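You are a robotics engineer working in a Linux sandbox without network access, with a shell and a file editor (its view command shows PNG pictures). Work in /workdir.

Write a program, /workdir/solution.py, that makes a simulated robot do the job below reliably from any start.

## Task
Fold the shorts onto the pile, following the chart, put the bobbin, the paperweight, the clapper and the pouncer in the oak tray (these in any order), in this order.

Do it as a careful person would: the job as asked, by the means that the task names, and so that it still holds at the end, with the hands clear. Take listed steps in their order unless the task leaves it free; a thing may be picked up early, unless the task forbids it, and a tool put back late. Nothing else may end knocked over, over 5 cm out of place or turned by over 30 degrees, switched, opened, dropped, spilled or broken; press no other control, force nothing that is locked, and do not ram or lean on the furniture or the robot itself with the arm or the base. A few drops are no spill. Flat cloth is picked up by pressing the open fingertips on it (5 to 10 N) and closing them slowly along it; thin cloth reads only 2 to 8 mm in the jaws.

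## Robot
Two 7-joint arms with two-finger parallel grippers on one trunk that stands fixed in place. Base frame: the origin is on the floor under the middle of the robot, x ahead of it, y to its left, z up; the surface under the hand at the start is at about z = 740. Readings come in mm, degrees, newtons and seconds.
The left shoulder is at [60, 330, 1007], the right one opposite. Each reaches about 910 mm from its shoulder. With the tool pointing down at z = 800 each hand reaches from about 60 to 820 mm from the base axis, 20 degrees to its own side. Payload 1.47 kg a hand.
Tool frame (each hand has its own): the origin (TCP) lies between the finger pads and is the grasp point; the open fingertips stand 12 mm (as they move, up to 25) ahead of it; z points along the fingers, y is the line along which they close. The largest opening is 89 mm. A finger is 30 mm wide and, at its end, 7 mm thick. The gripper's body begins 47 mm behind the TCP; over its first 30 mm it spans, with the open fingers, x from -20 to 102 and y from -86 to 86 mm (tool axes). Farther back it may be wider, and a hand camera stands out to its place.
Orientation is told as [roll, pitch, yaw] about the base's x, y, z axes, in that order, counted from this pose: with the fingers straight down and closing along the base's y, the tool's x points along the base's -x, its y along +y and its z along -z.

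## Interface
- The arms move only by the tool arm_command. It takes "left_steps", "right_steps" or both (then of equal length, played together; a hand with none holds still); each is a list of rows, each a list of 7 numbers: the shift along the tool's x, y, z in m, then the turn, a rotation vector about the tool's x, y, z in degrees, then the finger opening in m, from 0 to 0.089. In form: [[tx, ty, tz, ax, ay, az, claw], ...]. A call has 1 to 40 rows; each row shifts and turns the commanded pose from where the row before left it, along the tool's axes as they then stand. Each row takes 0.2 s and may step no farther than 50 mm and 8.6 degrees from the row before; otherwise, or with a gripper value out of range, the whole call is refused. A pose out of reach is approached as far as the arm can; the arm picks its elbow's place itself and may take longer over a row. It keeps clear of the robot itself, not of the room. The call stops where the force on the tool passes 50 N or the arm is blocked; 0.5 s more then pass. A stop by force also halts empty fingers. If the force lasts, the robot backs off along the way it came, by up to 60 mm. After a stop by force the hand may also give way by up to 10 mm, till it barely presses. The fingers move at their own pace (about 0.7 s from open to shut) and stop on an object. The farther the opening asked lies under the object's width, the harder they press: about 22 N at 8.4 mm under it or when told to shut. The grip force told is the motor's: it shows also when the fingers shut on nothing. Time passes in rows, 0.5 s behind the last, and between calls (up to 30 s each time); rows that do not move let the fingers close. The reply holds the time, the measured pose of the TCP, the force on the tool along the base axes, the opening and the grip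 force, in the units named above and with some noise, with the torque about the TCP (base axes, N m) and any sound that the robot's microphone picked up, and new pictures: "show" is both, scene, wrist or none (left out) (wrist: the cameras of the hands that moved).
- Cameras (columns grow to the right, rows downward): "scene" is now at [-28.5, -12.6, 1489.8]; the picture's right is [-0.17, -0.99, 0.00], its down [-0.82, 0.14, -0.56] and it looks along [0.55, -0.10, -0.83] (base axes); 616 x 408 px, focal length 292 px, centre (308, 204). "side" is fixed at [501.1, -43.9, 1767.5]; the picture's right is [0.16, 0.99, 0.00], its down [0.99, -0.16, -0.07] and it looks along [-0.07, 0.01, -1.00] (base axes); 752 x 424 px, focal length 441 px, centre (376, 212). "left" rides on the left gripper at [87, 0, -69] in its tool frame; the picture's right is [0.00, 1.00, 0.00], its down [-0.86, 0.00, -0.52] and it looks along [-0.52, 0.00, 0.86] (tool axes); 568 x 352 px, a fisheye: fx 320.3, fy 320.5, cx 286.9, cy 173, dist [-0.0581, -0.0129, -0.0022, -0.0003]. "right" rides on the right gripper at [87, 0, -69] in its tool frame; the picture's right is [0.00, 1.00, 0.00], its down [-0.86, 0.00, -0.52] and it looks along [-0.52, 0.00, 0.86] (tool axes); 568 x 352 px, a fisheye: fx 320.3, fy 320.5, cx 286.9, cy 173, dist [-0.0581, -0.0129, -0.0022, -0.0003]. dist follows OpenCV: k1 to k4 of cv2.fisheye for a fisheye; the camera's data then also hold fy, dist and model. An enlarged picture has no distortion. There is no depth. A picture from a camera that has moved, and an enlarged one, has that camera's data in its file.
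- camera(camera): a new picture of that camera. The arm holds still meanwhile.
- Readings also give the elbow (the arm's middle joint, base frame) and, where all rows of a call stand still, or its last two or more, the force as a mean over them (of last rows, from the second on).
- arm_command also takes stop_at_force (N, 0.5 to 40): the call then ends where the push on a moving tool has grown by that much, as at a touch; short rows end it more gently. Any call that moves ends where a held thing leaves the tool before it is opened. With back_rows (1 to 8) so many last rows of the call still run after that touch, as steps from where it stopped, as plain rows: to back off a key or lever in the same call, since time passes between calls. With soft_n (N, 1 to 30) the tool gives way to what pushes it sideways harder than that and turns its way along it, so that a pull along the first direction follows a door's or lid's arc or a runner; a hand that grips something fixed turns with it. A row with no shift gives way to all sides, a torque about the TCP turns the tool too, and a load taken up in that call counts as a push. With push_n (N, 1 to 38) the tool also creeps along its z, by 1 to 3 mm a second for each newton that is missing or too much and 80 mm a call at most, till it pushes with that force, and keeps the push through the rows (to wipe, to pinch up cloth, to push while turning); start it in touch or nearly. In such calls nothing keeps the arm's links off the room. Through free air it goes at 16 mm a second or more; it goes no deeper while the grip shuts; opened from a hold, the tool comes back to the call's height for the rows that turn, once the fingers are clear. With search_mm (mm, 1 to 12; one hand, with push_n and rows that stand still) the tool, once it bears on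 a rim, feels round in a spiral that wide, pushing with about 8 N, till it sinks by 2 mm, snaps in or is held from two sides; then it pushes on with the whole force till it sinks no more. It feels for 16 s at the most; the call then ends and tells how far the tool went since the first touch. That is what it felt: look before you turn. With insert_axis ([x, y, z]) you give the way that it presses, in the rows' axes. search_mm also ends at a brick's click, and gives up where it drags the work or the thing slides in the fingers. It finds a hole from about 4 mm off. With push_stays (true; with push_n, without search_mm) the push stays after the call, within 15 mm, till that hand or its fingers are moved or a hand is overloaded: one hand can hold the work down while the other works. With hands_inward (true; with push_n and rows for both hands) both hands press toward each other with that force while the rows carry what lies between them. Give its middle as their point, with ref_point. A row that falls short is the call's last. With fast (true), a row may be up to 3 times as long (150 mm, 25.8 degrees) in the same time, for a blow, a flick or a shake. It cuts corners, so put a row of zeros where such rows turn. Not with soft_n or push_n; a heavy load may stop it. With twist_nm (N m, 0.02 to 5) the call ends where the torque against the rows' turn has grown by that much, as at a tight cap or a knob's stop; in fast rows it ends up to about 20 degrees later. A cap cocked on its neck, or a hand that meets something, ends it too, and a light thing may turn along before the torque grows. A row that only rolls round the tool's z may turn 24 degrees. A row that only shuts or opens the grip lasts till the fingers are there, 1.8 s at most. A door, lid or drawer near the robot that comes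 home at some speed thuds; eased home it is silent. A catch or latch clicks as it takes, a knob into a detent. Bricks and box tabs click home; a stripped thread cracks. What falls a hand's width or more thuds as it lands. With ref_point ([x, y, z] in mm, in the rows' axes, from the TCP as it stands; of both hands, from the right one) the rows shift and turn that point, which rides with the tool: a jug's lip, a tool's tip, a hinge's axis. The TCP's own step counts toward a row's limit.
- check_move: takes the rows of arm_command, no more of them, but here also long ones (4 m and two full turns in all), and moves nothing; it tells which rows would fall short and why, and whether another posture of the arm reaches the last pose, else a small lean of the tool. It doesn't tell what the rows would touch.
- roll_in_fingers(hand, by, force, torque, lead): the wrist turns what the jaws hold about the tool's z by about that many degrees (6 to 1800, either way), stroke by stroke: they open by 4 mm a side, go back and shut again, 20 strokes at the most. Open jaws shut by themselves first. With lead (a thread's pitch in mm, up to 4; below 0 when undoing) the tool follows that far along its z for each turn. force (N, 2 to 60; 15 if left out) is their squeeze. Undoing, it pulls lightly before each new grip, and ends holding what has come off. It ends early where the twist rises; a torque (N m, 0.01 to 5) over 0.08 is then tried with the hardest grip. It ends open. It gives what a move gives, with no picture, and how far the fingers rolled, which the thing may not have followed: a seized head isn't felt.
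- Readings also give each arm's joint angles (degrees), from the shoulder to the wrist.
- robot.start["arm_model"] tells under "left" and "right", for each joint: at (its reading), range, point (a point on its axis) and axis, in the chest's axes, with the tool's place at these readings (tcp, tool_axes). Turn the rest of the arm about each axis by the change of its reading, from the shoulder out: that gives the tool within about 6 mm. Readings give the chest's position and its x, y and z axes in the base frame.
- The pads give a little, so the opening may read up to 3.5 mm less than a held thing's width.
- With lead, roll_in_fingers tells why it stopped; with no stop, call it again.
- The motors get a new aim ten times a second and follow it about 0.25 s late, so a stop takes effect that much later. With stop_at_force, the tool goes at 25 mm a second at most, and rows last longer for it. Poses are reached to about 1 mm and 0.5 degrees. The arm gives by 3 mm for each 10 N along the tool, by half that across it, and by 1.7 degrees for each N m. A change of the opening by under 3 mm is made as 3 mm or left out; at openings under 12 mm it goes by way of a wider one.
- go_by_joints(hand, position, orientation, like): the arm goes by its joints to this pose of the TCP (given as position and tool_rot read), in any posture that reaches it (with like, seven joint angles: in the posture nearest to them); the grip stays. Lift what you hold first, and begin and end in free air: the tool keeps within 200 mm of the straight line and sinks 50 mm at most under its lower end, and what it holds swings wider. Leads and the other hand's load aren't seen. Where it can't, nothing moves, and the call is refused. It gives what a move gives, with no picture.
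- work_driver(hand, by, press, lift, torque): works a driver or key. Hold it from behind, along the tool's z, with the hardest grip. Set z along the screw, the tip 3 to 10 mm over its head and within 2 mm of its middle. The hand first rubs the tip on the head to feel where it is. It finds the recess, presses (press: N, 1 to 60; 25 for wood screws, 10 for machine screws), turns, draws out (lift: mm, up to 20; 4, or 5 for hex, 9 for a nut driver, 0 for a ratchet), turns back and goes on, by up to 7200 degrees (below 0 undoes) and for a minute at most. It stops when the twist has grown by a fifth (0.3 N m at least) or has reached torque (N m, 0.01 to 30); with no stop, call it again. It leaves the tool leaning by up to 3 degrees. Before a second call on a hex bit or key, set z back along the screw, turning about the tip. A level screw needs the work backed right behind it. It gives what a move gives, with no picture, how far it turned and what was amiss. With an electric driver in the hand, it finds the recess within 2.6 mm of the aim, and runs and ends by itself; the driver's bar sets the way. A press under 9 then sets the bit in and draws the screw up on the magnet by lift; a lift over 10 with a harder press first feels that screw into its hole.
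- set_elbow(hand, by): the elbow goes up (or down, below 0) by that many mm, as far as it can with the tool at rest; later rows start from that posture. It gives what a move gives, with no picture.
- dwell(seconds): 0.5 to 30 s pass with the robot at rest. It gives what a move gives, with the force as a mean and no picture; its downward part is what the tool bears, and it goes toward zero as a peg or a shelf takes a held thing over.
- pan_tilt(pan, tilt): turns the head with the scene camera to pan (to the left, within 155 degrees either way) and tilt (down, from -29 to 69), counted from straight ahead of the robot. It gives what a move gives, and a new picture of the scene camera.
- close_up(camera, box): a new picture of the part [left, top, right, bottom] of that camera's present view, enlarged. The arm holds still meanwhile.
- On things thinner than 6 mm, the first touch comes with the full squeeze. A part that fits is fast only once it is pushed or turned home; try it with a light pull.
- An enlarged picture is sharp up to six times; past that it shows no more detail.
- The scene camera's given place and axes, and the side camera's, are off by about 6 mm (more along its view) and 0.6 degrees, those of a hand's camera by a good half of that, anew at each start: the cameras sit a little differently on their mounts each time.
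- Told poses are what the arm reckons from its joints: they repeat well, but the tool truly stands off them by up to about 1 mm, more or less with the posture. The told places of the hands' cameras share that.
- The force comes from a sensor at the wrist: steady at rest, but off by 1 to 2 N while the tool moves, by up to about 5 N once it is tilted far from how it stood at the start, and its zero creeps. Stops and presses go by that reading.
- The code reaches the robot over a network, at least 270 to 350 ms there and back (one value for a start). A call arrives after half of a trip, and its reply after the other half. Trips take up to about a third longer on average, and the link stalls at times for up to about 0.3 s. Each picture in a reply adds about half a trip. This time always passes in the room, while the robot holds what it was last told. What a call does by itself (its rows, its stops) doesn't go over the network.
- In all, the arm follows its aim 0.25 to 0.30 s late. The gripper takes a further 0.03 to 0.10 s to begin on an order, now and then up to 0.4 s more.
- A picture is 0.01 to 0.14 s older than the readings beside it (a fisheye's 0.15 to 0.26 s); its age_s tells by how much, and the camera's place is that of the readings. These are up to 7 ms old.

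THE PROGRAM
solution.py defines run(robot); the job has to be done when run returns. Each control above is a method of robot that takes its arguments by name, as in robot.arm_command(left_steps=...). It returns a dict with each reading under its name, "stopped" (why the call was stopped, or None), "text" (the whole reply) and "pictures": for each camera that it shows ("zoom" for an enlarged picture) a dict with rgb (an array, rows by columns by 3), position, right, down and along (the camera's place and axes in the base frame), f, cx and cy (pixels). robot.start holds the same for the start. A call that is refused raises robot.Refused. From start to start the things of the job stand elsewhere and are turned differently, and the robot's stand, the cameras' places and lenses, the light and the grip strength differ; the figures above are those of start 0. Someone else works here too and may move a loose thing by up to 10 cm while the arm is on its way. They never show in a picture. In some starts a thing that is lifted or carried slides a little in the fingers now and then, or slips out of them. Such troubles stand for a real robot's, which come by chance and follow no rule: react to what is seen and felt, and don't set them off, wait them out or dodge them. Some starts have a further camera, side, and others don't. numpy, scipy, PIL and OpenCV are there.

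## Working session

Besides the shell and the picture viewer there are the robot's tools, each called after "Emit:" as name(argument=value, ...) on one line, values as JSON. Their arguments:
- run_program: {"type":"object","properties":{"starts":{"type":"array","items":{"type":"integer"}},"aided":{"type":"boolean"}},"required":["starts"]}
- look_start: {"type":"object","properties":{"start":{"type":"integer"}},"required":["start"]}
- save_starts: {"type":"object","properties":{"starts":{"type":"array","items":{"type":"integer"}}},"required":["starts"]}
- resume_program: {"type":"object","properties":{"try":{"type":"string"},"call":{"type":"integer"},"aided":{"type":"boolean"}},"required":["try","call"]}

Start 0 reads:
clock: 0.0
left_position: [403.1, 226.7, 1044.1]
left_tool_rot: [0.3, -0.1, -0.2]
left_contact_force: [0.0, 0.0, 0.0]
left_torque: [0.0, 0.0, 0.0]
left_grip_width: 88.8
left_gripper_force: 0.0
left_joint angles: [36.8, -24.6, -16.2, 127.0, -7.2, 76.9, -156.6]
left_elbow: [8.1, 387.1, 1294.1]
right_position: [603.4, -243.0, 989.0]
right_tool_rot: [0.0, 0.0, -0.1]
right_contact_force: [0.0, 0.0, 0.0]
right_torque: [0.0, 0.0, 0.0]
right_grip_width: 88.8
right_gripper_force: 0.1
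right_joint angles: [-49.9, 46.2, 85.8, 91.6, -46.2, 85.9, -141.6]
right_elbow: [238.1, -459.9, 1206.9]
chest position: [-0.0, -0.1, 1007.1]
chest axes: [[1.0, 0.0004, 0.0], [-0.0004, 1.0, 0.0], [0.0, 0.0, 1.0]]
head pan, tilt: [-9.8, 55.8]
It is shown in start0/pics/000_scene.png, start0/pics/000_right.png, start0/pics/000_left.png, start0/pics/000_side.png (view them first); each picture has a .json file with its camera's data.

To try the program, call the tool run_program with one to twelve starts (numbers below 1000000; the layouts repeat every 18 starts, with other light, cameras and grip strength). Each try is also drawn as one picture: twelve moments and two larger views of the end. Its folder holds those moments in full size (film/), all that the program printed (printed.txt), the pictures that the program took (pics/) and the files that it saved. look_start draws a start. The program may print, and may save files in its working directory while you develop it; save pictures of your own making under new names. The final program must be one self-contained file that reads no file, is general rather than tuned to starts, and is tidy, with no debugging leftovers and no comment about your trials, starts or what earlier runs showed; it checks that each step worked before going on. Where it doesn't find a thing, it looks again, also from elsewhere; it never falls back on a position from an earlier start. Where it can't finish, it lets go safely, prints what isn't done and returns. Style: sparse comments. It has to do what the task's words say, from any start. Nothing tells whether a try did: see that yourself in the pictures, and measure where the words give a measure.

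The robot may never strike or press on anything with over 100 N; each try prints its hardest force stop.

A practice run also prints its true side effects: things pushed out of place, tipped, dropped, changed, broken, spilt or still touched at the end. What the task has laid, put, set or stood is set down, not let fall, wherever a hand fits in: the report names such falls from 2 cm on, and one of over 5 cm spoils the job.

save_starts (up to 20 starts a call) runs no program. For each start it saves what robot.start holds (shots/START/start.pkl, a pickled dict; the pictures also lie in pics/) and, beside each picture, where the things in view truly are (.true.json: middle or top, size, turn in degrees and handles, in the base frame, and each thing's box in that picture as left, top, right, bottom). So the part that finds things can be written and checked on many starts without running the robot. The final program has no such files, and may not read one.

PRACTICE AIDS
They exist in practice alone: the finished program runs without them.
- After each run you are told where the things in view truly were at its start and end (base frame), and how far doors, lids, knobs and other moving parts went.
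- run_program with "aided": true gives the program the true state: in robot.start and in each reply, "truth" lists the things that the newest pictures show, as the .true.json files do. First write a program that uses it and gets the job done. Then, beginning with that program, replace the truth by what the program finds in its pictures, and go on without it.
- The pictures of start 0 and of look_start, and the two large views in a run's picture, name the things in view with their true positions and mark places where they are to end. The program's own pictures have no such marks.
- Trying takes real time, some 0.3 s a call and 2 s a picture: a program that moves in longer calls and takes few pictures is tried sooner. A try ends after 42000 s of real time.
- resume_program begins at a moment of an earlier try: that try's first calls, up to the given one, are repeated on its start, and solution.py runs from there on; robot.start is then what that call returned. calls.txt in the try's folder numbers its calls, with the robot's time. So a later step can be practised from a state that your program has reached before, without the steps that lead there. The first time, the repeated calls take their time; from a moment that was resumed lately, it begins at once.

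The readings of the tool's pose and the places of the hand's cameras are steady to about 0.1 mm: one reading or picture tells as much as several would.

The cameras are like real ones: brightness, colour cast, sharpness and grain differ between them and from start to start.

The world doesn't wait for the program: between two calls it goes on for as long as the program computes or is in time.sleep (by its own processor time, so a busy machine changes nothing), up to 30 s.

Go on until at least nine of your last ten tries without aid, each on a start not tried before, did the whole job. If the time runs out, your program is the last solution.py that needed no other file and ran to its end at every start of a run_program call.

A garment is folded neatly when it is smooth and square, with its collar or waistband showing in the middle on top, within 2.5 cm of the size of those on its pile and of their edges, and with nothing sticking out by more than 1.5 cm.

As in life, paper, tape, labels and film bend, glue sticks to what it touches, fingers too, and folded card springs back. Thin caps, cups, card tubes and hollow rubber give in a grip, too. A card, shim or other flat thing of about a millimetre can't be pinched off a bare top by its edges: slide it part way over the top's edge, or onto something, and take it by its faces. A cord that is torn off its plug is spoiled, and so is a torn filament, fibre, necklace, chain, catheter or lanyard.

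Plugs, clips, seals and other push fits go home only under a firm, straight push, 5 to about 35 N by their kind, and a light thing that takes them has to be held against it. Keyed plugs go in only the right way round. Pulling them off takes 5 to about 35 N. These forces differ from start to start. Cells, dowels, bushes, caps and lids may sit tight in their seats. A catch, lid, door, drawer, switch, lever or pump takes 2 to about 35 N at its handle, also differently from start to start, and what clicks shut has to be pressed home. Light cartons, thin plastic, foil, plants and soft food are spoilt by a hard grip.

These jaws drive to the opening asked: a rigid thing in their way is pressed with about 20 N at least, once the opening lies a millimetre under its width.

```bash
cd /workdir; ls -laR . | head -50; cat start0/pics/*.json; nproc; free -g; python3 -c "import sys, cv2, numpy, scipy; print(sys.version, cv2.__version__, numpy.__version__, scipy.__version__)"
```

```text
.:
total 16
drwxr-xr-x  4 agent agent 4096 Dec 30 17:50 .
drwxr-xr-x 22 root  root  4096 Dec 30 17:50 ..
drwxr-xr-x  2 agent agent 4096 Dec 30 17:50 pics
drwxr-xr-x  3 agent agent 4096 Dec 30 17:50 start0

./pics:
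total 8
drwxr-xr-x 2 agent agent 4096 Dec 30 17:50 .
drwxr-xr-x 4 agent agent 4096 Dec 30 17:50 ..

./start0:
total 12
drwxr-xr-x 3 agent agent 4096 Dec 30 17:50 .
drwxr-xr-x 4 agent agent 4096 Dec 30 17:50 ..
drwxr-xr-x 2 agent agent 4096 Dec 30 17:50 pics

./start0/pics:
total 1328
drwxr-xr-x 2 agent agent   4096 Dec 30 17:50 .
drwxr-xr-x 3 agent agent   4096 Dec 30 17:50 ..
-rw-r--r-- 1 agent agent    271 Jan  1  1970 000_left.json
-rw-r--r-- 1 agent agent 308831 Jan  1  1970 000_left.png
-rw-r--r-- 1 agent agent    273 Jan  1  1970 000_right.json
-rw-r--r-- 1 agent agent 234805 Jan  1  1970 000_right.png
-rw-r--r-- 1 agent agent    194 Jan  1  1970 000_scene.json
-rw-r--r-- 1 agent agent 385979 Jan  1  1970 000_scene.png
-rw-r--r-- 1 agent agent    195 Jan  1  1970 000_side.json
-rw-r--r-- 1 agent agent 394552 Jan  1  1970 000_side.png
{"position": [316.5, 226.6, 1114.9], "right": [0.0069, 1.0, 0.006], "down": [0.8557, -0.0089, 0.5174], "along": [0.5175, 0.0016, -0.8557], "f": 320.3, "cx": 286.9, "cy": 173.0, "fy": 320.5, "dist": [-0.0581, -0.0129, -0.0022, -0.0003], "model": "fisheye", "age_s": 0.239}{"position": [516.1, -242.0, 1059.1], "right": [0.0039, 1.0, -0.0003], "down": [0.8566, -0.0032, 0.516], "along": [0.516, -0.0022, -0.8566], "f": 320.3, "cx": 286.9, "cy": 173.0, "fy": 320.5, "dist": [-0.0581, -0.0129, -0.0022, -0.0003], "model": "fisheye", "age_s": 0.208}{"position": [-28.5, -12.6, 1489.8], "right": [-0.169, -0.9856, 0.0], "down": [-0.8153, 0.1398, -0.562], "along": [0.5539, -0.095, -0.8272], "f": 291.9, "cx": 308.0, "cy": 204.0, "age_s": 0.038}{"position": [501.1, -43.9, 1767.5], "right": [0.1561, 0.9877, 0.0], "down": [0.9854, -0.1557, -0.0681], "along": [-0.0673, 0.0106, -0.9977], "f": 441.1, "cx": 376.0, "cy": 212.0, "age_s": 0.089}2
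               total        used        free      shared  buff/cache   available
Mem:               3           0           3           0           0           3
Swap:              0           0           0
3.13.15 (main, Aug  5 2026, 12:25:43) [GCC 15.3.0] 4.12.0 2.3.5 1.16.1
```

View /workdir/start0/pics/000_scene.png

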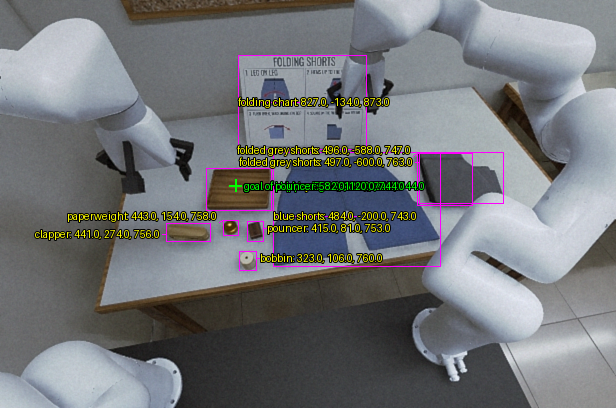

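View /workdir/start0/pics/000_side.png

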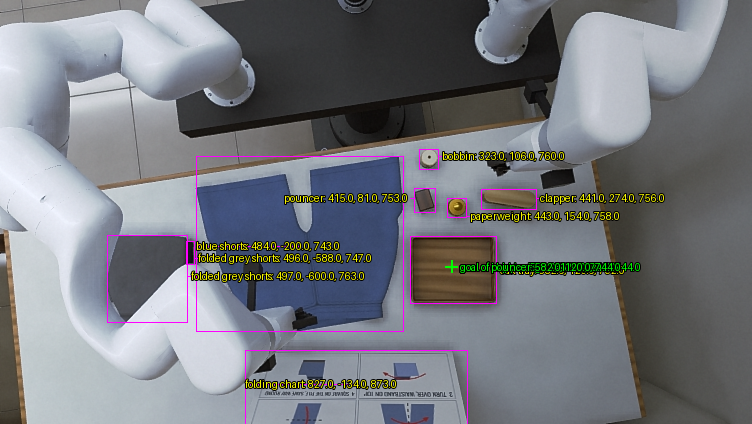

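View /workdir/start0/pics/000_left.png

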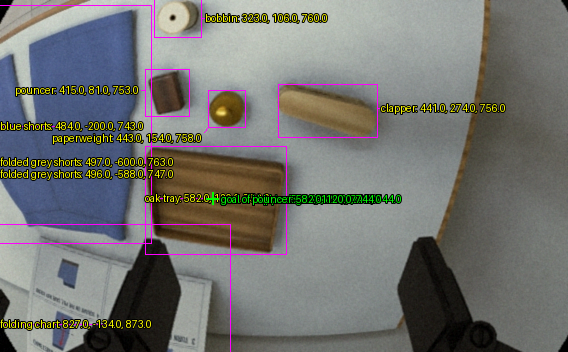

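View /workdir/start0/pics/000_right.png

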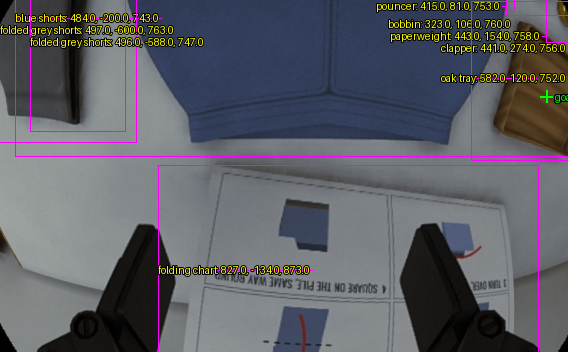

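Emit:
save_starts(starts=[0,1,2,3,4,5,6,7,8,9,10,11,12,13,14,15,16,17])

```text
shots/0: start.pkl, pics/000_scene.true.json, pics/000_right.true.json, pics/000_left.true.json, pics/000_side.true.json
shots/1: start.pkl, pics/000_scene.true.json, pics/000_right.true.json, pics/000_left.true.json, pics/000_side.true.json
shots/2: start.pkl, pics/000_scene.true.json, pics/000_right.true.json, pics/000_left.true.json, pics/000_side.true.json
shots/3: start.pkl, pics/000_scene.true.json, pics/000_right.true.json, pics/000_left.true.json, pics/000_side.true.json
shots/4: start.pkl, pics/000_scene.true.json, pics/000_right.true.json, pics/000_left.true.json, pics/000_side.true.json
shots/5: start.pkl, pics/000_scene.true.json, pics/000_right.true.json, pics/000_left.true.json, pics/000_side.true.json
shots/6: start.pkl, pics/000_scene.true.json, pics/000_right.true.json, pics/000_left.true.json, pics/000_side.true.json
shots/7: start.pkl, pics/000_scene.true.json, pics/000_right.true.json, pics/000_left.true.json, pics/000_side.true.json
shots/8: start.pkl, pics/000_scene.true.json, pics/000_right.true.json, pics/000_left.true.json, pics/000_side.true.json
shots/9: start.pkl, pics/000_scene.true.json, pics/000_right.true.json, pics/000_left.true.json, pics/000_side.true.json
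shots/10: start.pkl, pics/000_scene.true.json, pics/000_right.true.json, pics/000_left.true.json, pics/000_side.true.json
shots/11: start.pkl, pics/000_scene.true.json, pics/000_right.true.json, pics/000_left.true.json, pics/000_side.true.json
shots/12: start.pkl, pics/000_scene.true.json, pics/000_right.true.json, pics/000_left.true.json, pics/000_side.true.json
shots/13: start.pkl, pics/000_scene.true.json, pics/000_right.true.json, pics/000_left.true.json, pics/000_side.true.json
shots/14: start.pkl, pics/000_scene.true.json, pics/000_right.true.json, pics/000_left.true.json, pics/000_side.true.json
shots/15: start.pkl, pics/000_scene.true.json, pics/000_right.true.json, pics/000_left.true.json, pics/000_side.true.json
shots/16: start.pkl, pics/000_scene.true.json, pics/000_right.true.json, pics/000_left.true.json, pics/000_side.true.json
shots/17: start.pkl, pics/000_scene.true.json, pics/000_right.true.json, pics/000_left.true.json, pics/000_side.true.json
```

```bash
cd /workdir; ls shots/0 shots/0/pics; cat shots/0/pics/000_scene.true.json; echo; python3 -c "
import pickle
s=pickle.load(open('shots/0/start.pkl','rb'))
for k,v in s.items():
    if k=='pictures':
        for c,p in v.items(): print(c,{a:(b.shape if hasattr(b,'shape') else b) for a,b in p.items()})
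    else: print(k,repr(v))
"
```

```text
shots/0:
pics
start.pkl

shots/0/pics:
000_left.json
000_left.png
000_left.true.json
000_right.json
000_right.png
000_right.true.json
000_scene.json
000_scene.png
000_scene.true.json
000_side.json
000_side.png
000_side.true.json
{"time_s": 0.0, "things": [{"name": "blue shorts", "centre": [484.0, -200.0, 743.0], "corners": [[303.0, 40.0, 748.0], [303.0, -440.0, 748.0], [667.0, -348.0, 748.0], [666.0, -55.0, 752.0]], "top_z": 759.0, "own_corners": [[303.0, 40.0, 748.0], [303.0, -440.0, 748.0], [667.0, -348.0, 748.0], [666.0, -55.0, 752.0]], "lies_open": 1.0, "neck": [667.0, -200.0, 742.0], "box": [273, 152, 440, 266]}, {"name": "bobbin", "centre": [323.0, 106.0, 760.0], "size": [38.0, 38.0, 40.0], "yaw": 94.0, "tilt": 0, "foot_top_z": [740.0, 780.0], "box": [239, 251, 256, 270]}, {"name": "hem tray", "top": [582.0, 120.0, 744.0], "size": [182.0, 142.0], "yaw": -99.0}, {"name": "paperweight", "centre": [443.0, 154.0, 758.0], "size": [42.0, 42.0, 36.0], "yaw": 97.0, "tilt": 0, "foot_top_z": [740.0, 776.0], "box": [223, 220, 238, 235]}, {"name": "clapper", "centre": [441.0, 274.0, 756.0], "size": [118.0, 38.0, 32.0], "yaw": -105.0, "tilt": 0, "foot_top_z": [740.0, 772.0], "box": [166, 223, 210, 241]}, {"name": "pouncer", "centre": [415.0, 81.0, 753.0], "size": [36.0, 48.0, 26.0], "yaw": -82.0, "tilt": 0, "foot_top_z": [740.0, 766.0], "box": [247, 221, 263, 241]}, {"name": "folding chart", "centre": [827.0, -134.0, 873.0], "size": [420.0, 193.0, 265.0], "yaw": -99.0, "tilt": 0, "foot_top_z": [740.0, 1005.0], "box": [238, 55, 366, 149]}, {"name": "oak tray", "centre": [582.0, 120.0, 752.0], "size": [190.0, 150.0, 25.0], "yaw": -99.0, "tilt": 0, "foot_top_z": [740.0, 765.0], "box": [206, 168, 271, 210]}, {"name": "folded grey shorts", "centre":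 [497.0, -600.0, 763.0], "size": [242.0, 219.0, 15.0], "yaw": -100.0, "tilt": 0, "foot_top_z": [755.0, 771.0], "box": [419, 152, 503, 203]}, {"name": "folded grey shorts", "centre": [496.0, -588.0, 747.0], "size": [242.0, 219.0, 15.0], "yaw": -102.0, "tilt": 0, "foot_top_z": [737.0, 757.0], "box": [417, 153, 472, 205]}]}
stopped None
text 'clock: 0.0\nleft_position: [403.1, 226.7, 1044.1]\nleft_tool_rot: [0.3, -0.1, -0.2]\nleft_contact_force: [0.0, 0.0, 0.0]\nleft_torque: [0.0, 0.0, 0.0]\nleft_grip_width: 88.8\nleft_gripper_force: 0.0\nleft_joint angles: [36.8, -24.6, -16.2, 127.0, -7.2, 76.9, -156.6]\nleft_elbow: [8.1, 387.1, 1294.1]\nright_position: [603.4, -243.0, 989.0]\nright_tool_rot: [0.0, 0.0, -0.1]\nright_contact_force: [0.0, 0.0, 0.0]\nright_torque: [0.0, 0.0, 0.0]\nright_grip_width: 88.8\nright_gripper_force: 0.1\nright_joint angles: [-49.9, 46.2, 85.8, 91.6, -46.2, 85.9, -141.6]\nright_elbow: [238.1, -459.9, 1206.9]\nchest position: [-0.0, -0.1, 1007.1]\nchest axes: [[1.0, 0.0004, 0.0], [-0.0004, 1.0, 0.0], [0.0, 0.0, 1.0]]\nhead pan, tilt: [-9.8, 55.8]'
clock 0.0
left_position [403.1, 226.7, 1044.1]
left_tool_rot [0.3, -0.1, -0.2]
left_contact_force [0.0, 0.0, 0.0]
left_torque [0.0, 0.0, 0.0]
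left_grip_width 88.8
left_gripper_force 0.0
left_joint angles [36.8, -24.6, -16.2, 127.0, -7.2, 76.9, -156.6]
left_elbow [8.1, 387.1, 1294.1]
right_position [603.4, -243.0, 989.0]
right_tool_rot [0.0, 0.0, -0.1]
right_contact_force [0.0, 0.0, 0.0]
right_torque [0.0, 0.0, 0.0]
right_grip_width 88.8
right_gripper_force 0.1
right_joint angles [-49.9, 46.2, 85.8, 91.6, -46.2, 85.9, -141.6]
right_elbow [238.1, -459.9, 1206.9]
chest position [-0.0, -0.1, 1007.1]
chest axes [[1.0, 0.0004, 0.0], [-0.0004, 1.0, 0.0], [0.0, 0.0, 1.0]]
head pan, tilt [-9.8, 55.8]
scene {'position': (3,), 'right': (3,), 'down': (3,), 'along': (3,), 'f': 291.9, 'cx': 308.0, 'cy': 204.0, 'age_s': 0.038, 'rgb': (408, 616, 3)}
right {'position': (3,), 'right': (3,), 'down': (3,), 'along': (3,), 'f': 320.3, 'cx': 286.9, 'cy': 173.0, 'fy': 320.5, 'dist': (4,), 'model': 'fisheye', 'age_s': 0.208, 'rgb': (352, 568, 3)}
left {'position': (3,), 'right': (3,), 'down': (3,), 'along': (3,), 'f': 320.3, 'cx': 286.9, 'cy': 173.0, 'fy': 320.5, 'dist': (4,), 'model': 'fisheye', 'age_s': 0.239, 'rgb': (352, 568, 3)}
side {'position': (3,), 'right': (3,), 'down': (3,), 'along': (3,), 'f': 441.1, 'cx': 376.0, 'cy': 212.0, 'age_s': 0.089, 'rgb': (424, 752, 3)}
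arm_model {'left': {'at': [36.81, -24.61, -16.22, 127.04, -7.2, 76.86, -156.62], 'range': [[-175.0, 175.0], [-116.0, 118.0], [-175.0, 175.0], [-3.0, 181.0], [-175.0, 175.0], [-95.0, 178.0], [-175.0, 175.0]], 'point': [[60.0, 330.0, 0.0], [60.0, 330.0, 0.0], [-37.7, 403.1, 266.4], [7.8, 387.4, 287.4], [333.2, 255.5, 284.1], [333.2, 255.5, 284.1], [403.0, 225.6, 187.0]], 'axis': [[0.0, 0.0, -1.0], [0.5991, 0.8007, 0.0], [0.3335, -0.2495, -0.9091], [0.372, 0.9209, -0.1163], [-0.8924, 0.3893, 0.2283], [0.4011, 0.916, 0.0058], [-0.0013, -0.0057, 1.0]], 'slides': [False, False, False, False, False, False, False], 'tcp': [403.2, 226.4, 37.2], 'tool_axes': [[-1.0, 0.0047, -0.0013], [0.0047, 1.0, 0.0057], [0.0013, 0.0057, -1.0]]}, 'right': {'at': [-49.94, 46.18, 85.76, 91.58, -46.18, 85.89, -141.62], 'range': [[-175.0, 175.0], [-116.0, 118.0], [-175.0, 175.0], [-3.0, 181.0], [-175.0, 175.0], [-95.0, 178.0], [-175.0, 175.0]], 'point': [[60.0, -330.0, 0.0], [60.0, -330.0, 0.0], [196.1, -491.8, 202.9], [237.9, -460.2, 200.1], [543.7, -290.1, 228.8], [543.7, -290.1, 228.8], [603.4, -243.1, 131.7]], 'axis': [[0.0, 0.0, 1.0], [0.7654, 0.6436, 0.0], [0.4644, -0.5523, 0.6924], [-0.3878, 0.576, 0.7196], [0.7831, 0.6177, -0.0724], [-0.6193, 0.7851, -0.0001], [-0.0005, -0.0005, -1.0]], 'slides': [False, False, False, False, False, False, False], 'tcp': [603.3, -243.2, -18.1], 'tool_axes': [[-1.0, 0.002, 0.0004], [0.002, 1.0, -0.0005], [-0.0005, -0.0005, -1.0]]}}
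```

```bash
cd /workdir; mkdir -p view; cat > mont.py <<'E'
import pickle, numpy as np, cv2, sys
def mont(ims, cols):
    h=max(i.shape[0] for i in ims); w=max(i.shape[1] for i in ims)
    rows=(len(ims)+cols-1)//cols
    M=np.zeros((rows*h,cols*w,3),np.uint8)
    for k,i in enumerate(ims):
        r,c=divmod(k,cols); M[r*h:r*h+i.shape[0],c*w:c*w+i.shape[1]]=i
    return M
if __name__=='__main__':
  for cam in ['scene','side']:
    for part in range(3):
        ims=[]
        for n in range(part*6,part*6+6):
            s=pickle.load(open(f'shots/{n}/start.pkl','rb'))
            if cam not in s['pictures']: print(n,'no',cam); continue
            im=np.ascontiguousarray(s['pictures'][cam]['rgb'][:,:,::-1])
            cv2.putText(im,str(n),(5,20),0,0.7,(0,255,255),2)
            ims.append(im)
        cv2.imwrite(f'view/{cam}{part}.png',mont(ims,3 if cam=='scene' else 2))
E
python3 mont.py
```

```text
(no output)
```

View /workdir/view/scene0.png

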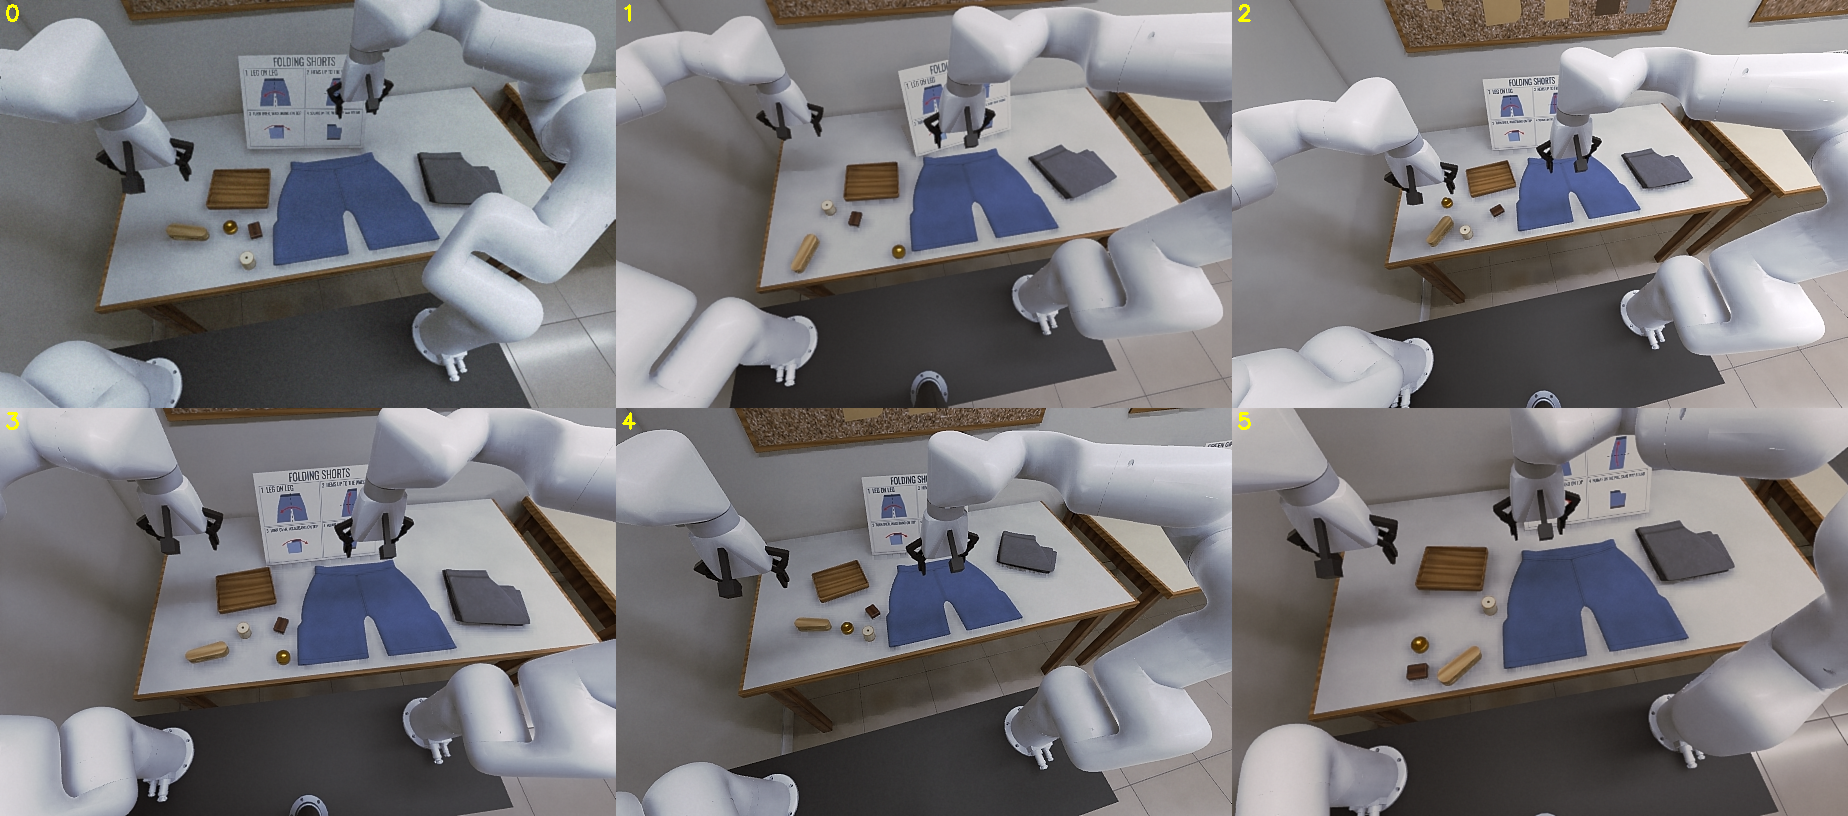

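View /workdir/view/scene1.png

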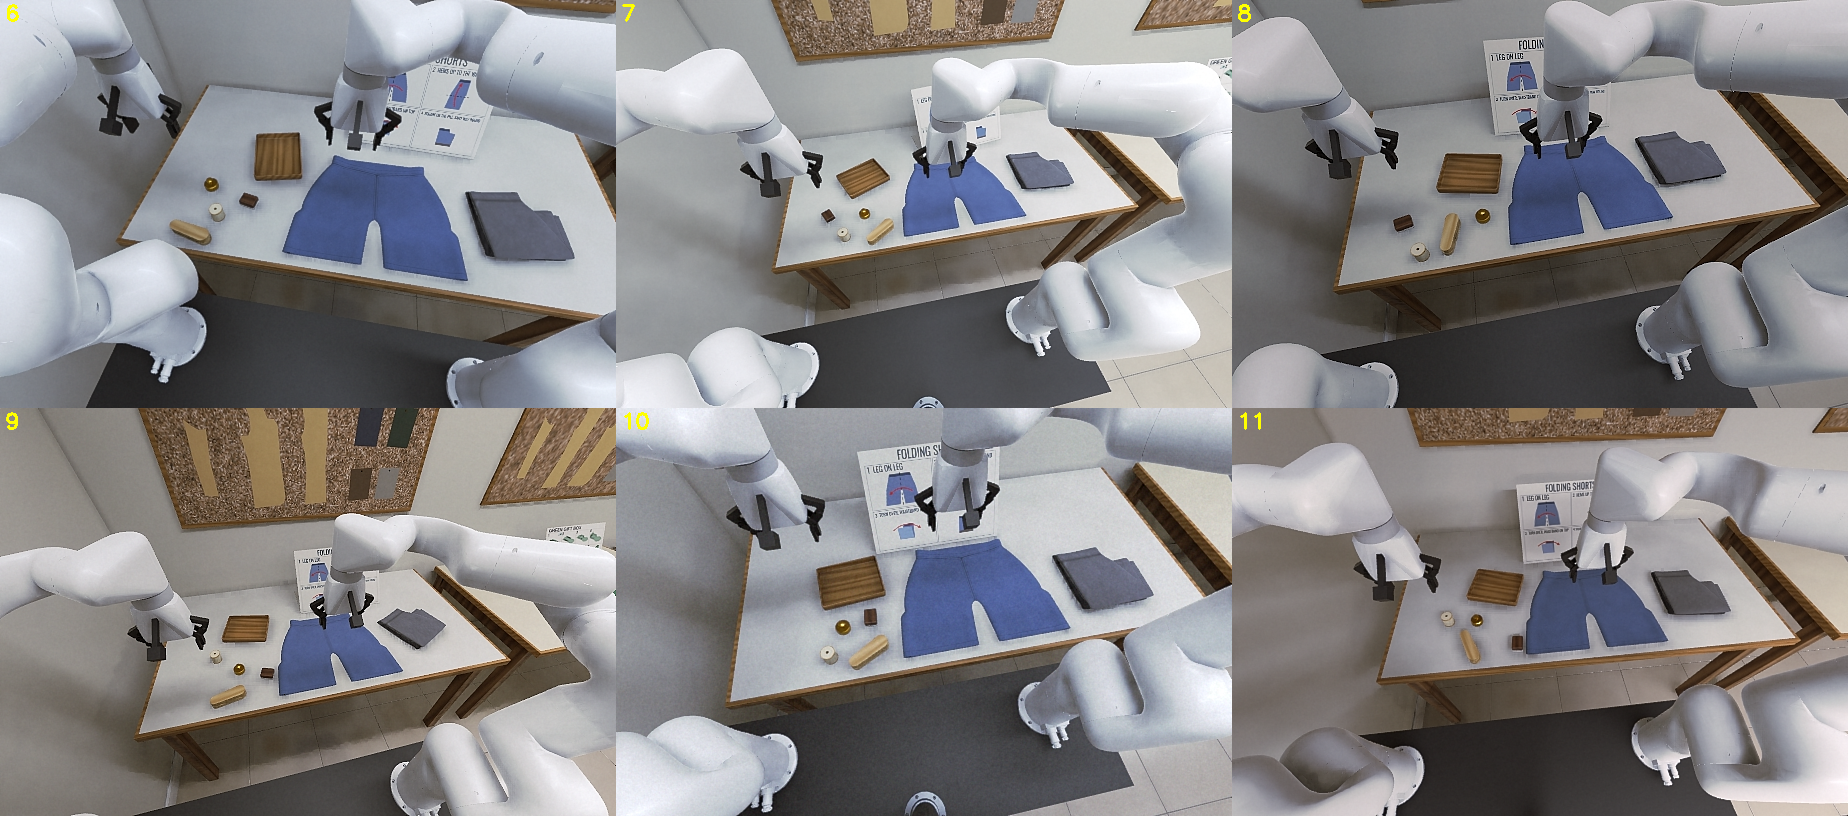

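View /workdir/view/scene2.png

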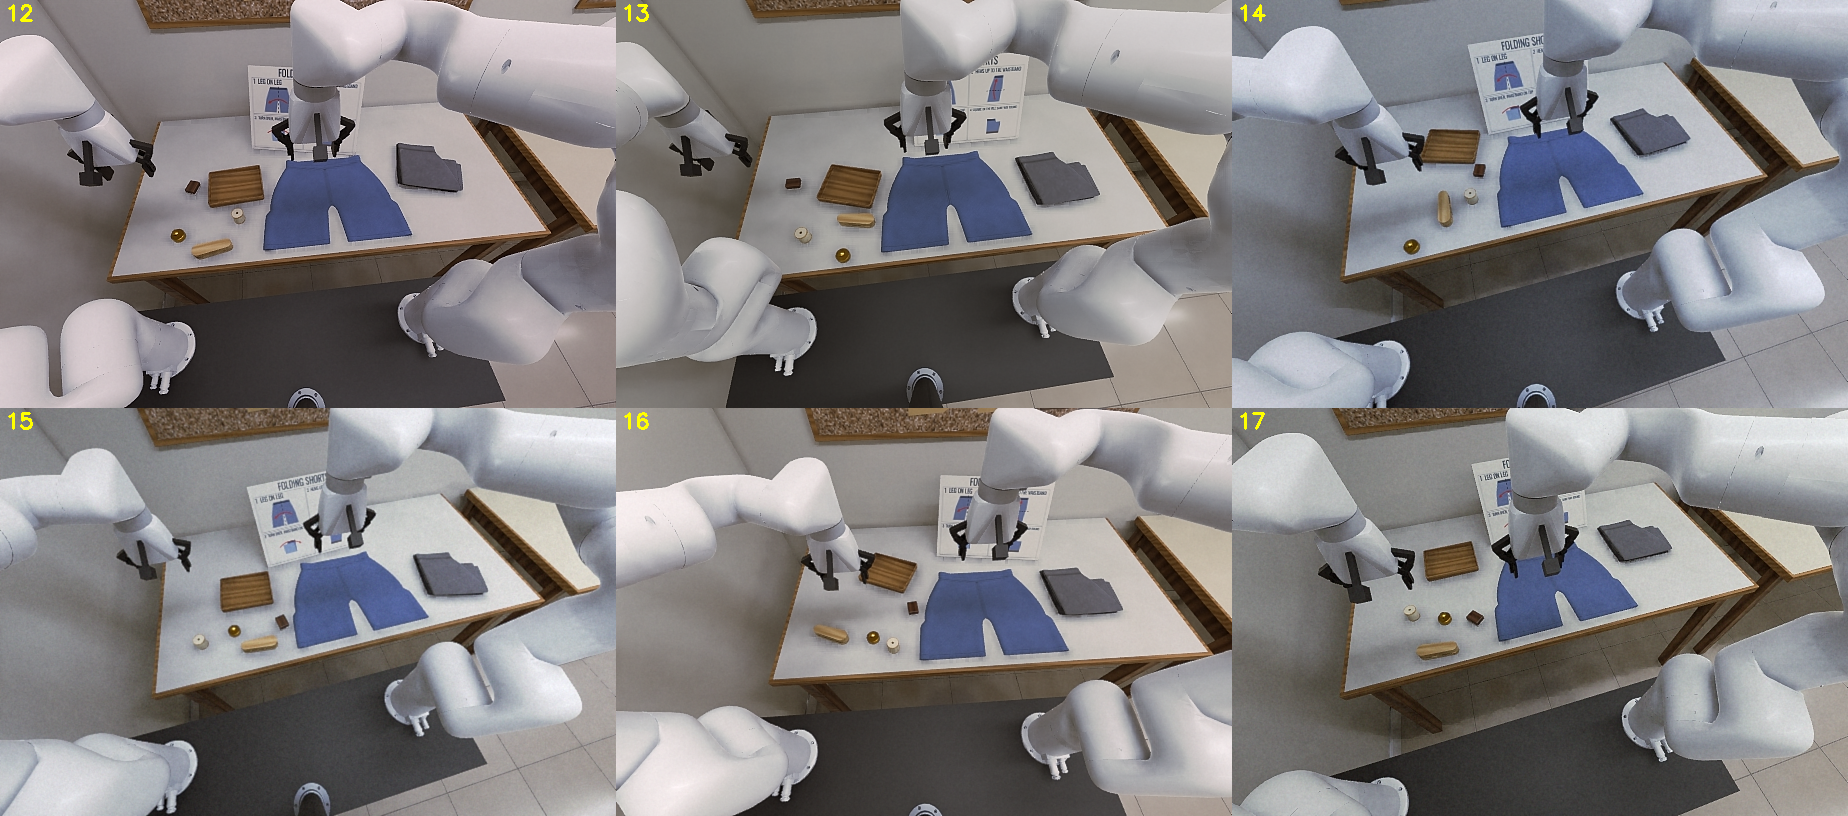

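```bash
cd /workdir; python3 -c "
import json,pickle,glob
for n in range(18):
    s=pickle.load(open(f'shots/{n}/start.pkl','rb'))
    T={}
    for f in sorted(glob.glob(f'shots/{n}/pics/*.true.json')):
        for t in json.load(open(f))['things']:
            k=t['name']
            if k=='folded grey shorts': k+=str(int(t['centre'][2]))
            T[k]=t
    print('==',n,list(s['pictures']),'f',s['pictures']['scene']['f'],s['pictures']['scene']['position'],s['head pan, tilt'],s['left_position'],s['left_tool_rot'],s['right_position'],s['right_tool_rot'])
    for k in sorted(T):
        t=T[k]
        if k=='blue shorts': print('  sh',[[int(a) for a in c[:2]] for c in t['corners']],t['top_z'])
        elif k in('hem tray',): pass
        elif k in ('bobbin','paperweight','pouncer','clapper'): print('  ',k[:4],[int(a) for a in t['centre']],[int(a) for a in t['size']],int(t['yaw']),end=';')
        else: print('  ',k[-9:],[int(a) for a in t['centre']],[int(a) for a in t['size']],int(t['yaw']),end=';')
    print()
"
```

```text
== 0 ['scene', 'right', 'left', 'side'] f 291.9 [ -28.5  -12.6 1489.8] [-9.8, 55.8] [403.1, 226.7, 1044.1] [0.3, -0.1, -0.2] [603.4, -243.0, 989.0] [0.0, 0.0, -0.1]
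  sh [[303, 40], [303, -440], [667, -348], [666, -55]] 759.0
   bobb [323, 106, 760] [38, 38, 40] 94;   clap [441, 274, 756] [118, 38, 32] -105;   shorts747 [496, -588, 747] [242, 219, 15] -102;   shorts763 [497, -600, 763] [242, 219, 15] -100;   ing chart [827, -134, 873] [420, 193, 265] -99;   oak tray [582, 120, 752] [190, 150, 25] -99;   pape [443, 154, 758] [42, 42, 36] 97;   poun [415, 81, 753] [36, 48, 26] -82;
== 1 ['scene', 'right', 'left', 'side'] f 255.8 [ -32.1  -11.7 1485.8] [-9.5, 58.9] [574.3, 254.2, 976.3] [-0.1, -0.1, 0.0] [431.7, -165.8, 1016.5] [0.0, 0.1, 0.0]
  sh [[253, -10], [253, -490], [617, -398], [616, -105]] 759.0
   bobb [446, 242, 760] [38, 38, 40] -55;   clap [298, 309, 756] [118, 38, 32] 156;   ing chart [767, -268, 873] [420, 193, 265] -78;   oak tray [539, 93, 752] [190, 150, 25] -95;   pape [258, 30, 758] [42, 42, 36] -90;   poun [391, 156, 753] [36, 48, 26] -107;
== 2 ['scene', 'right', 'left', 'side'] f 231.3 [ -27.2  -14.8 1491.6] [-11.2, 54.3] [419.4, 196.2, 1010.0] [0.0, 0.0, 0.0] [428.1, -177.0, 1024.8] [0.0, 0.1, 0.0]
  sh [[403, -10], [403, -490], [767, -397], [766, -105]] 759.0
   bobb [426, 171, 760] [38, 38, 40] 2;   clap [453, 265, 756] [118, 38, 32] 145;   oak tray [678, 69, 752] [190, 150, 25] -83;   pape [584, 249, 758] [42, 42, 36] 89;   poun [501, 56, 753] [36, 48, 26] 24;
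== 3 ['scene', 'right', 'left', 'side'] f 266.3 [ -30.6   -9.3 1486.9] [-7.3, 58.1] [452.2, 200.7, 1053.7] [0.0, 0.0, 0.1] [417.0, -201.3, 1029.8] [0.0, 0.0, 0.0]
  sh [[253, -10], [253, -490], [617, -398], [616, -105]] 759.0
   bobb [378, 143, 760] [38, 38, 40] 88;   clap [318, 250, 756] [118, 38, 32] 100;   ing chart [747, -139, 873] [420, 193, 265] -89;   oak tray [540, 141, 752] [190, 150, 25] -84;   pape [282, 30, 758] [42, 42, 36] 72;   poun [386, 30, 753] [36, 48, 26] -114;
== 4 ['scene', 'right', 'left', 'side'] f 259.7 [ -27.6  -19.  1492.5] [-14.3, 53.8] [433.3, 230.1, 1083.6] [0.1, -0.2, 0.0] [426.5, -179.8, 1049.1] [-0.1, 0.0, 0.0]
  sh [[403, -10], [403, -490], [767, -397], [766, -105]] 759.0
   bobb [463, 47, 760] [38, 38, 40] -86;   clap [550, 228, 756] [118, 38, 32] -106;   pape [511, 117, 758] [42, 42, 36] 116;   poun [555, 22, 753] [36, 48, 26] -65;
== 5 ['scene', 'right', 'left', 'side'] f 313.3 [ -33.3  -11.4 1484.5] [-9.4, 59.9] [391.3, 247.0, 1044.9] [0.0, -0.1, 0.1] [455.3, -82.4, 995.6] [0.0, 0.1, 0.0]
  sh [[253, 40], [253, -440], [617, -348], [616, -55]] 759.0
   bobb [433, 58, 760] [38, 38, 40] 95;   clap [276, 143, 756] [118, 38, 32] -56;   ing chart [808, -287, 873] [420, 193, 265] -89;   oak tray [587, 152, 752] [190, 150, 25] -102;   pape [354, 246, 758] [42, 42, 36] -18;   poun [278, 247, 753] [36, 48, 26] -2;
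== 6 ['scene', 'right', 'left', 'side'] f 301.7 [ -28.9   12.8 1489.4] [9.9, 56.1] [415.9, 430.4, 1035.3] [0.0, 0.0, 0.0] [462.7, -0.3, 1023.6] [0.0, 0.1, 0.0]
  sh [[303, 140], [303, -340], [667, -248], [666, 45]] 759.0
   bobb [385, 346, 760] [38, 38, 40] -13;   clap [315, 399, 756] [118, 38, 32] 79;   oak tray [636, 224, 752] [190, 150, 25] 13;   pape [486, 402, 758] [42, 42, 36] -41;   poun [443, 270, 753] [36, 48, 26] 169;
== 7 ['scene', 'right', 'left', 'side'] f 234.3 [ -25.8  -14.6 1493.4] [-10.8, 53.1] [404.3, 225.2, 1082.7] [0.1, 0.0, 0.0] [437.1, -152.5, 1026.1] [-0.1, 0.0, 0.0]
  sh [[403, -10], [403, -490], [767, -397], [766, -105]] 759.0
   bobb [444, 203, 760] [38, 38, 40] -3;   clap [434, 72, 756] [118, 38, 32] 127;   pape [532, 128, 758] [42, 42, 36] -161;   poun [544, 266, 753] [36, 48, 26] 119;
== 8 ['scene', 'right', 'left', 'side'] f 296.1 [ -27.9  -13.8 1490.6] [-10.6, 55.2] [467.0, 258.7, 1006.2] [0.0, -0.1, 0.0] [436.7, -154.5, 1008.0] [-0.1, 0.0, 0.0]
  sh [[353, -10], [353, -490], [717, -397], [716, -105]] 759.0
   bobb [368, 228, 760] [38, 38, 40] -150;   clap [413, 150, 756] [118, 38, 32] 168;   oak tray [629, 81, 752] [190, 150, 25] -102;   pape [459, 57, 758] [42, 42, 36] -20;   poun [472, 281, 753] [36, 48, 26] 14;
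== 9 ['scene', 'right', 'left', 'side'] f 231.4 [ -15.8  -18.2 1509.8] [-11.9, 41.7] [411.8, 210.3, 1063.4] [-0.1, -0.1, 0.1] [414.1, -206.4, 1064.0] [0.0, 0.0, 0.0]
  sh [[403, -10], [403, -490], [767, -397], [766, -105]] 759.0
   bobb [615, 217, 760] [38, 38, 40] 84;   clap [431, 162, 756] [118, 38, 32] 104;   pape [543, 128, 758] [42, 42, 36] -93;   poun [498, 23, 753] [36, 48, 26] -18;
== 10 ['scene', 'right', 'left', 'side'] f 292.6 [ -33.4  -12.8 1484.7] [-10.6, 59.9] [429.7, 173.0, 1057.8] [-0.1, -0.1, 0.1] [431.9, -166.6, 1039.5] [0.0, 0.0, 0.0]
  sh [[253, -10], [253, -490], [617, -398], [616, -105]] 759.0
   bobb [292, 184, 760] [38, 38, 40] -69;   clap [282, 78, 756] [118, 38, 32] 121;   ing chart [731, -186, 873] [420, 193, 265] -89;   oak tray [528, 114, 752] [190, 150, 25] -84;   pape [375, 146, 758] [42, 42, 36] 171;   poun [390, 65, 753] [36, 48, 26] -93;
== 11 ['scene', 'right', 'left', 'side'] f 250.6 [ -25.7   -8.4 1492.3] [-6.3, 53.9] [396.4, 238.8, 1051.1] [0.0, 0.0, 0.1] [419.9, -193.9, 1023.4] [0.0, 0.0, 0.1]
  sh [[353, -10], [353, -490], [717, -397], [716, -105]] 759.0
   bobb [508, 251, 760] [38, 38, 40] 10;   clap [395, 170, 756] [118, 38, 32] 23;   oak tray [650, 84, 752] [190, 150, 25] -105;   pape [501, 153, 758] [42, 42, 36] 173;   poun [391, 16, 753] [36, 48, 26] -95;
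== 12 ['scene', 'right', 'left', 'side'] f 255.3 [ -28.2   -8.2 1489.4] [-6.4, 56.1] [411.7, 363.8, 1027.9] [0.0, 0.0, -0.1] [385.3, -70.3, 1072.4] [0.0, 0.0, 0.0]
  sh [[303, 90], [303, -390], [667, -298], [666, -5]] 759.0
   bobb [428, 168, 760] [38, 38, 40] 57;   clap [322, 243, 756] [118, 38, 32] -81;   oak tray [564, 184, 752] [190, 150, 25] -85;   pape [383, 360, 758] [42, 42, 36] 8;   poun [571, 337, 753] [36, 48, 26] 71;
== 13 ['scene', 'right', 'left', 'side'] f 252.5 [ -32.    -8.9 1485.6] [-7.2, 59.1] [460.1, 445.9, 976.6] [0.0, 0.1, 0.0] [387.1, -61.5, 1058.0] [0.0, 0.0, 0.0]
  sh [[253, 90], [253, -390], [617, -298], [616, -5]] 759.0
   bobb [333, 326, 760] [38, 38, 40] 126;   clap [367, 164, 756] [118, 38, 32] 81;   oak tray [509, 187, 752] [190, 150, 25] -107;   pape [256, 205, 758] [42, 42, 36] 108;   poun [541, 386, 753] [36, 48, 26] 0;
== 14 ['scene', 'right', 'left', 'side'] f 268.5 [ -33.   -19.1 1486.5] [-15.4, 58.4] [423.6, 185.7, 1010.1] [0.0, 0.0, 0.1] [421.1, -192.6, 1043.6] [0.0, 0.0, -0.2]
  sh [[353, -10], [353, -490], [717, -397], [716, -105]] 759.0
   bobb [480, 61, 760] [38, 38, 40] -96;   clap [459, 148, 756] [118, 38, 32] -2;   oak tray [725, 102, 752] [190, 150, 25] -107;   pape [358, 254, 758] [42, 42, 36] 132;   poun [582, 20, 753] [36, 48, 26] -110;
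== 15 ['scene', 'right', 'left', 'side'] f 243.1 [ -31.9  -18.9 1487.6] [-15.1, 57.6] [500.6, 238.9, 1004.1] [0.0, 0.0, 0.1] [416.3, -202.6, 1067.4] [0.0, 0.0, 0.0]
  sh [[303, -60], [303, -540], [667, -448], [666, -155]] 759.0
   bobb [400, 245, 760] [38, 38, 40] 10;   clap [344, 58, 756] [118, 38, 32] 87;   ing chart [801, -224, 873] [420, 193, 265] -85;   oak tray [581, 76, 752] [190, 150, 25] -92;   pape [421, 136, 758] [42, 42, 36] 8;   poun [410, -30, 753] [36, 48, 26] -77;
== 16 ['scene', 'right', 'left', 'side'] f 254.5 [ -26.6   -5.1 1491. ] [-3.8, 54.9] [430.4, 170.0, 999.4] [0.0, 0.0, 0.0] [429.2, -175.5, 1067.1] [0.0, -0.1, 0.0]
  sh [[303, -10], [303, -490], [667, -398], [666, -105]] 759.0
   bobb [352, 71, 760] [38, 38, 40] 107;   clap [410, 277, 756] [118, 38, 32] 69;   oak tray [682, 92, 752] [190, 150, 25] -114;   pape [392, 139, 758] [42, 42, 36] 82;   poun [498, 3, 753] [36, 48, 26] 96;
== 17 ['scene', 'right', 'left', 'side'] f 273.2 [ -29.4  -20.2 1490.7] [-15.6, 55.0] [421.9, 190.0, 1054.9] [0.0, 0.0, 0.0] [370.0, -128.3, 1076.2] [0.0, 0.0, 0.1]
  sh [[403, -10], [403, -490], [767, -397], [766, -105]] 759.0
   bobb [580, 242, 760] [38, 38, 40] -87;   clap [420, 171, 756] [118, 38, 32] -97;   pape [536, 143, 758] [42, 42, 36] -105;   poun [505, 46, 753] [36, 48, 26] 131;
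```

```bash
cd /workdir; cat > solution.py <<'E'
import numpy as np, time, os
from scipy.spatial.transform import Rotation as Rot
def run(robot):
    print(os.getcwd(), [a for a in dir(robot) if not a.startswith('_')])
    r=robot.arm_command(right_steps=[[0,-0.04,-0.01,0,0,0,0.089]]*10, left_steps=[[0,0.02,0.0,0,0,0,0.089]]*10, show='both')
    print(r['text'])
    print({k:v for k,v in r.items() if k not in('text','pictures')})
    r=robot.close_up(camera='scene',box=[230,50,380,155])
    print(r['text']); print({k:v for k,v in r['pictures']['zoom'].items() if k!='rgb'})
    r=robot.close_up(camera='scene',box=[400,135,520,215])
    r=robot.close_up(camera='scene',box=[255,135,465,275])
    r=robot.close_up(camera='scene',box=[150,150,330,275])
    r=robot.close_up(camera='side',box=[90,200,240,340])
E
```

```text
(no output)
```

Emit:
run_program(starts=[0], aided=true)

```text
start 0: the program ran to its end; ended at 6 s after 6 calls; force stops 0; side effects: none; picture: runs/002_start0/film.png
truly, at the start (base frame, mm): blue shorts middle [484.0, -200.0, 743.0], its own corners (two of the hem, then the upper outer ends) [[303.0, 40.0, 748.0], [303.0, -440.0, 748.0], [667.0, -348.0, 748.0], [666.0, -55.0, 752.0]], the middle of its top edge [667.0, -200.0, 742.0], 100% lying open; bobbin middle [323.0, 106.0, 760.0], turned 94.0 degrees; hem tray top [582.0, 120.0, 744.0], turned -99.0 degrees; paperweight middle [443.0, 154.0, 758.0], turned 97.0 degrees; clapper middle [441.0, 274.0, 756.0], turned -105.0 degrees; pouncer middle [415.0, 81.0, 753.0], turned -82.0 degrees; folding chart middle [827.0, -134.0, 873.0], turned -99.0 degrees; oak tray middle [582.0, 120.0, 752.0], turned -99.0 degrees; folded grey shorts middle [497.0, -600.0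, 763.0], turned -100.0 degrees; folded grey shorts middle [496.0, -588.0, 747.0], turned -102.0 degrees
truly, at the end (base frame, mm): blue shorts middle [484.0, -200.0, 743.0], its own corners (two of the hem, then the upper outer ends) [[303.0, 40.0, 748.0], [303.0, -440.0, 748.0], [667.0, -348.0, 748.0], [666.0, -55.0, 752.0]], the middle of its top edge [667.0, -200.0, 742.0], 100% lying open; bobbin middle [323.0, 106.0, 760.0], turned 94.0 degrees; hem tray top [582.0, 120.0, 744.0], turned -99.0 degrees; paperweight middle [443.0, 154.0, 758.0], turned 97.0 degrees; clapper middle [441.0, 274.0, 756.0], turned -105.0 degrees; pouncer middle [415.0, 81.0, 753.0], turned -82.0 degrees; folded grey shorts middle [497.0, -600.0, 763.0], turned -100.0 degrees; folded grey shorts middle [496.0, -588.0, 747.0], turned -102.0 degrees
.01], 'left_grip_width': 88.8, 'left_gripper_force': 0.0, 'left_joint angles': [34.2, -32.4, -36.1, 127.3, -19.0, 80.3, -174.3], 'left_elbow': [-23.0, 424.0, 1277.0], 'right_position': [602.6, -584.3, 1074.4], 'right_tool_rot': [0.1, -0.1, -0.1], 'right_contact_force': [0.0, 0.0, -0.1], 'right_torque': [0.0, -0.01, -0.01], 'right_grip_width': 88.8, 'right_gripper_force': 0.1, 'right_joint angles': [-58.0, 72.0, 120.8, 57.5, -90.0, 125.1, -175.3], 'right_elbow': [240.8, -535.0, 1122.9], 'right hand out of reach, approached as far as the arm can': 'row 9 (row 9: joint 7 at its end (1 is at the shoulder); short by 19.0 mm and 0.0 degrees)', "left joints allow a turn about the tool's z of": [60.0, -360.0], "right joints allow a turn about the tool's z of": [350.0, 0.0], 'chest position': [-0.0, -0.1, 1007.1], 'chest axes': [[1.0, -0.0001, 0.0], [0.0001, 1.0, 0.0], [0.0, 0.0, 1.0]], 'head pan, tilt': [-9.8, 55.8], 'truth': [{'name': 'blue shorts',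 'centre': [484.0, -200.0, 743.0], 'corners': [[303.0, 40.0, 748.0], [303.0, -440.0, 748.0], [667.0, -348.0, 748.0], [666.0, -55.0, 752.0]], 'top_z': 759.0, 'own_corners': [[303.0, 40.0, 748.0], [303.0, -440.0, 748.0], [667.0, -348.0, 748.0], [666.0, -55.0, 752.0]], 'lies_open': 1.0, 'neck': [667.0, -200.0, 742.0]}, {'name': 'bobbin', 'centre': [323.0, 106.0, 760.0], 'size': [38.0, 38.0, 40.0], 'yaw': 94.0, 'tilt': 0, 'foot_top_z': [740.0, 780.0]}, {'name': 'hem tray', 'top': [582.0, 120.0, 744.0], 'size': [182.0, 142.0], 'yaw': -99.0}, {'name': 'paperweight', 'centre': [443.0, 154.0, 758.0], 'size': [42.0, 42.0, 36.0], 'yaw': 97.0, 'tilt': 0, 'foot_top_z': [740.0, 776.0]}, {'name': 'clapper', 'centre': [441.0, 274.0, 756.0], 'size': [118.0, 38.0, 32.0], 'yaw': -105.0, 'tilt': 0, 'foot_top_z': [740.0, 772.0]}, {'name': 'pouncer', 'centre': [415.0, 81.0, 753.0], 'size': [36.0, 48.0, 26.0], 'yaw': -82.0, 'tilt': 0, 'foot_top_z': [740.0, 766.0]}, {'name': 'folded grey shorts', 'centre': [497.0, -600.0, 763.0], 'size': [242.0, 219.0, 15.0], 'yaw': -100.0, 'tilt': 0, 'foot_top_z': [755.0, 771.0]}, {'name': 'folded grey shorts', 'centre': [496.0, -588.0, 747.0], 'size': [242.0, 219.0, 15.0], 'yaw': -102.0, 'tilt': 0, 'foot_top_z': [737.0, 757.0]}]}
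3.89 times; it has an f, cx and cy of its own
{'position': array([ -28.5,  -12.6, 1489.8]), 'right': array([-0.1694, -0.9855,  0.    ]), 'down': array([-0.8152,  0.1401, -0.562 ]), 'along': array([ 0.5538, -0.0952, -0.8272]), 'f': 1134.2, 'cx': 319.7, 'cy': 598.4, 'age_s': 0.033}
```

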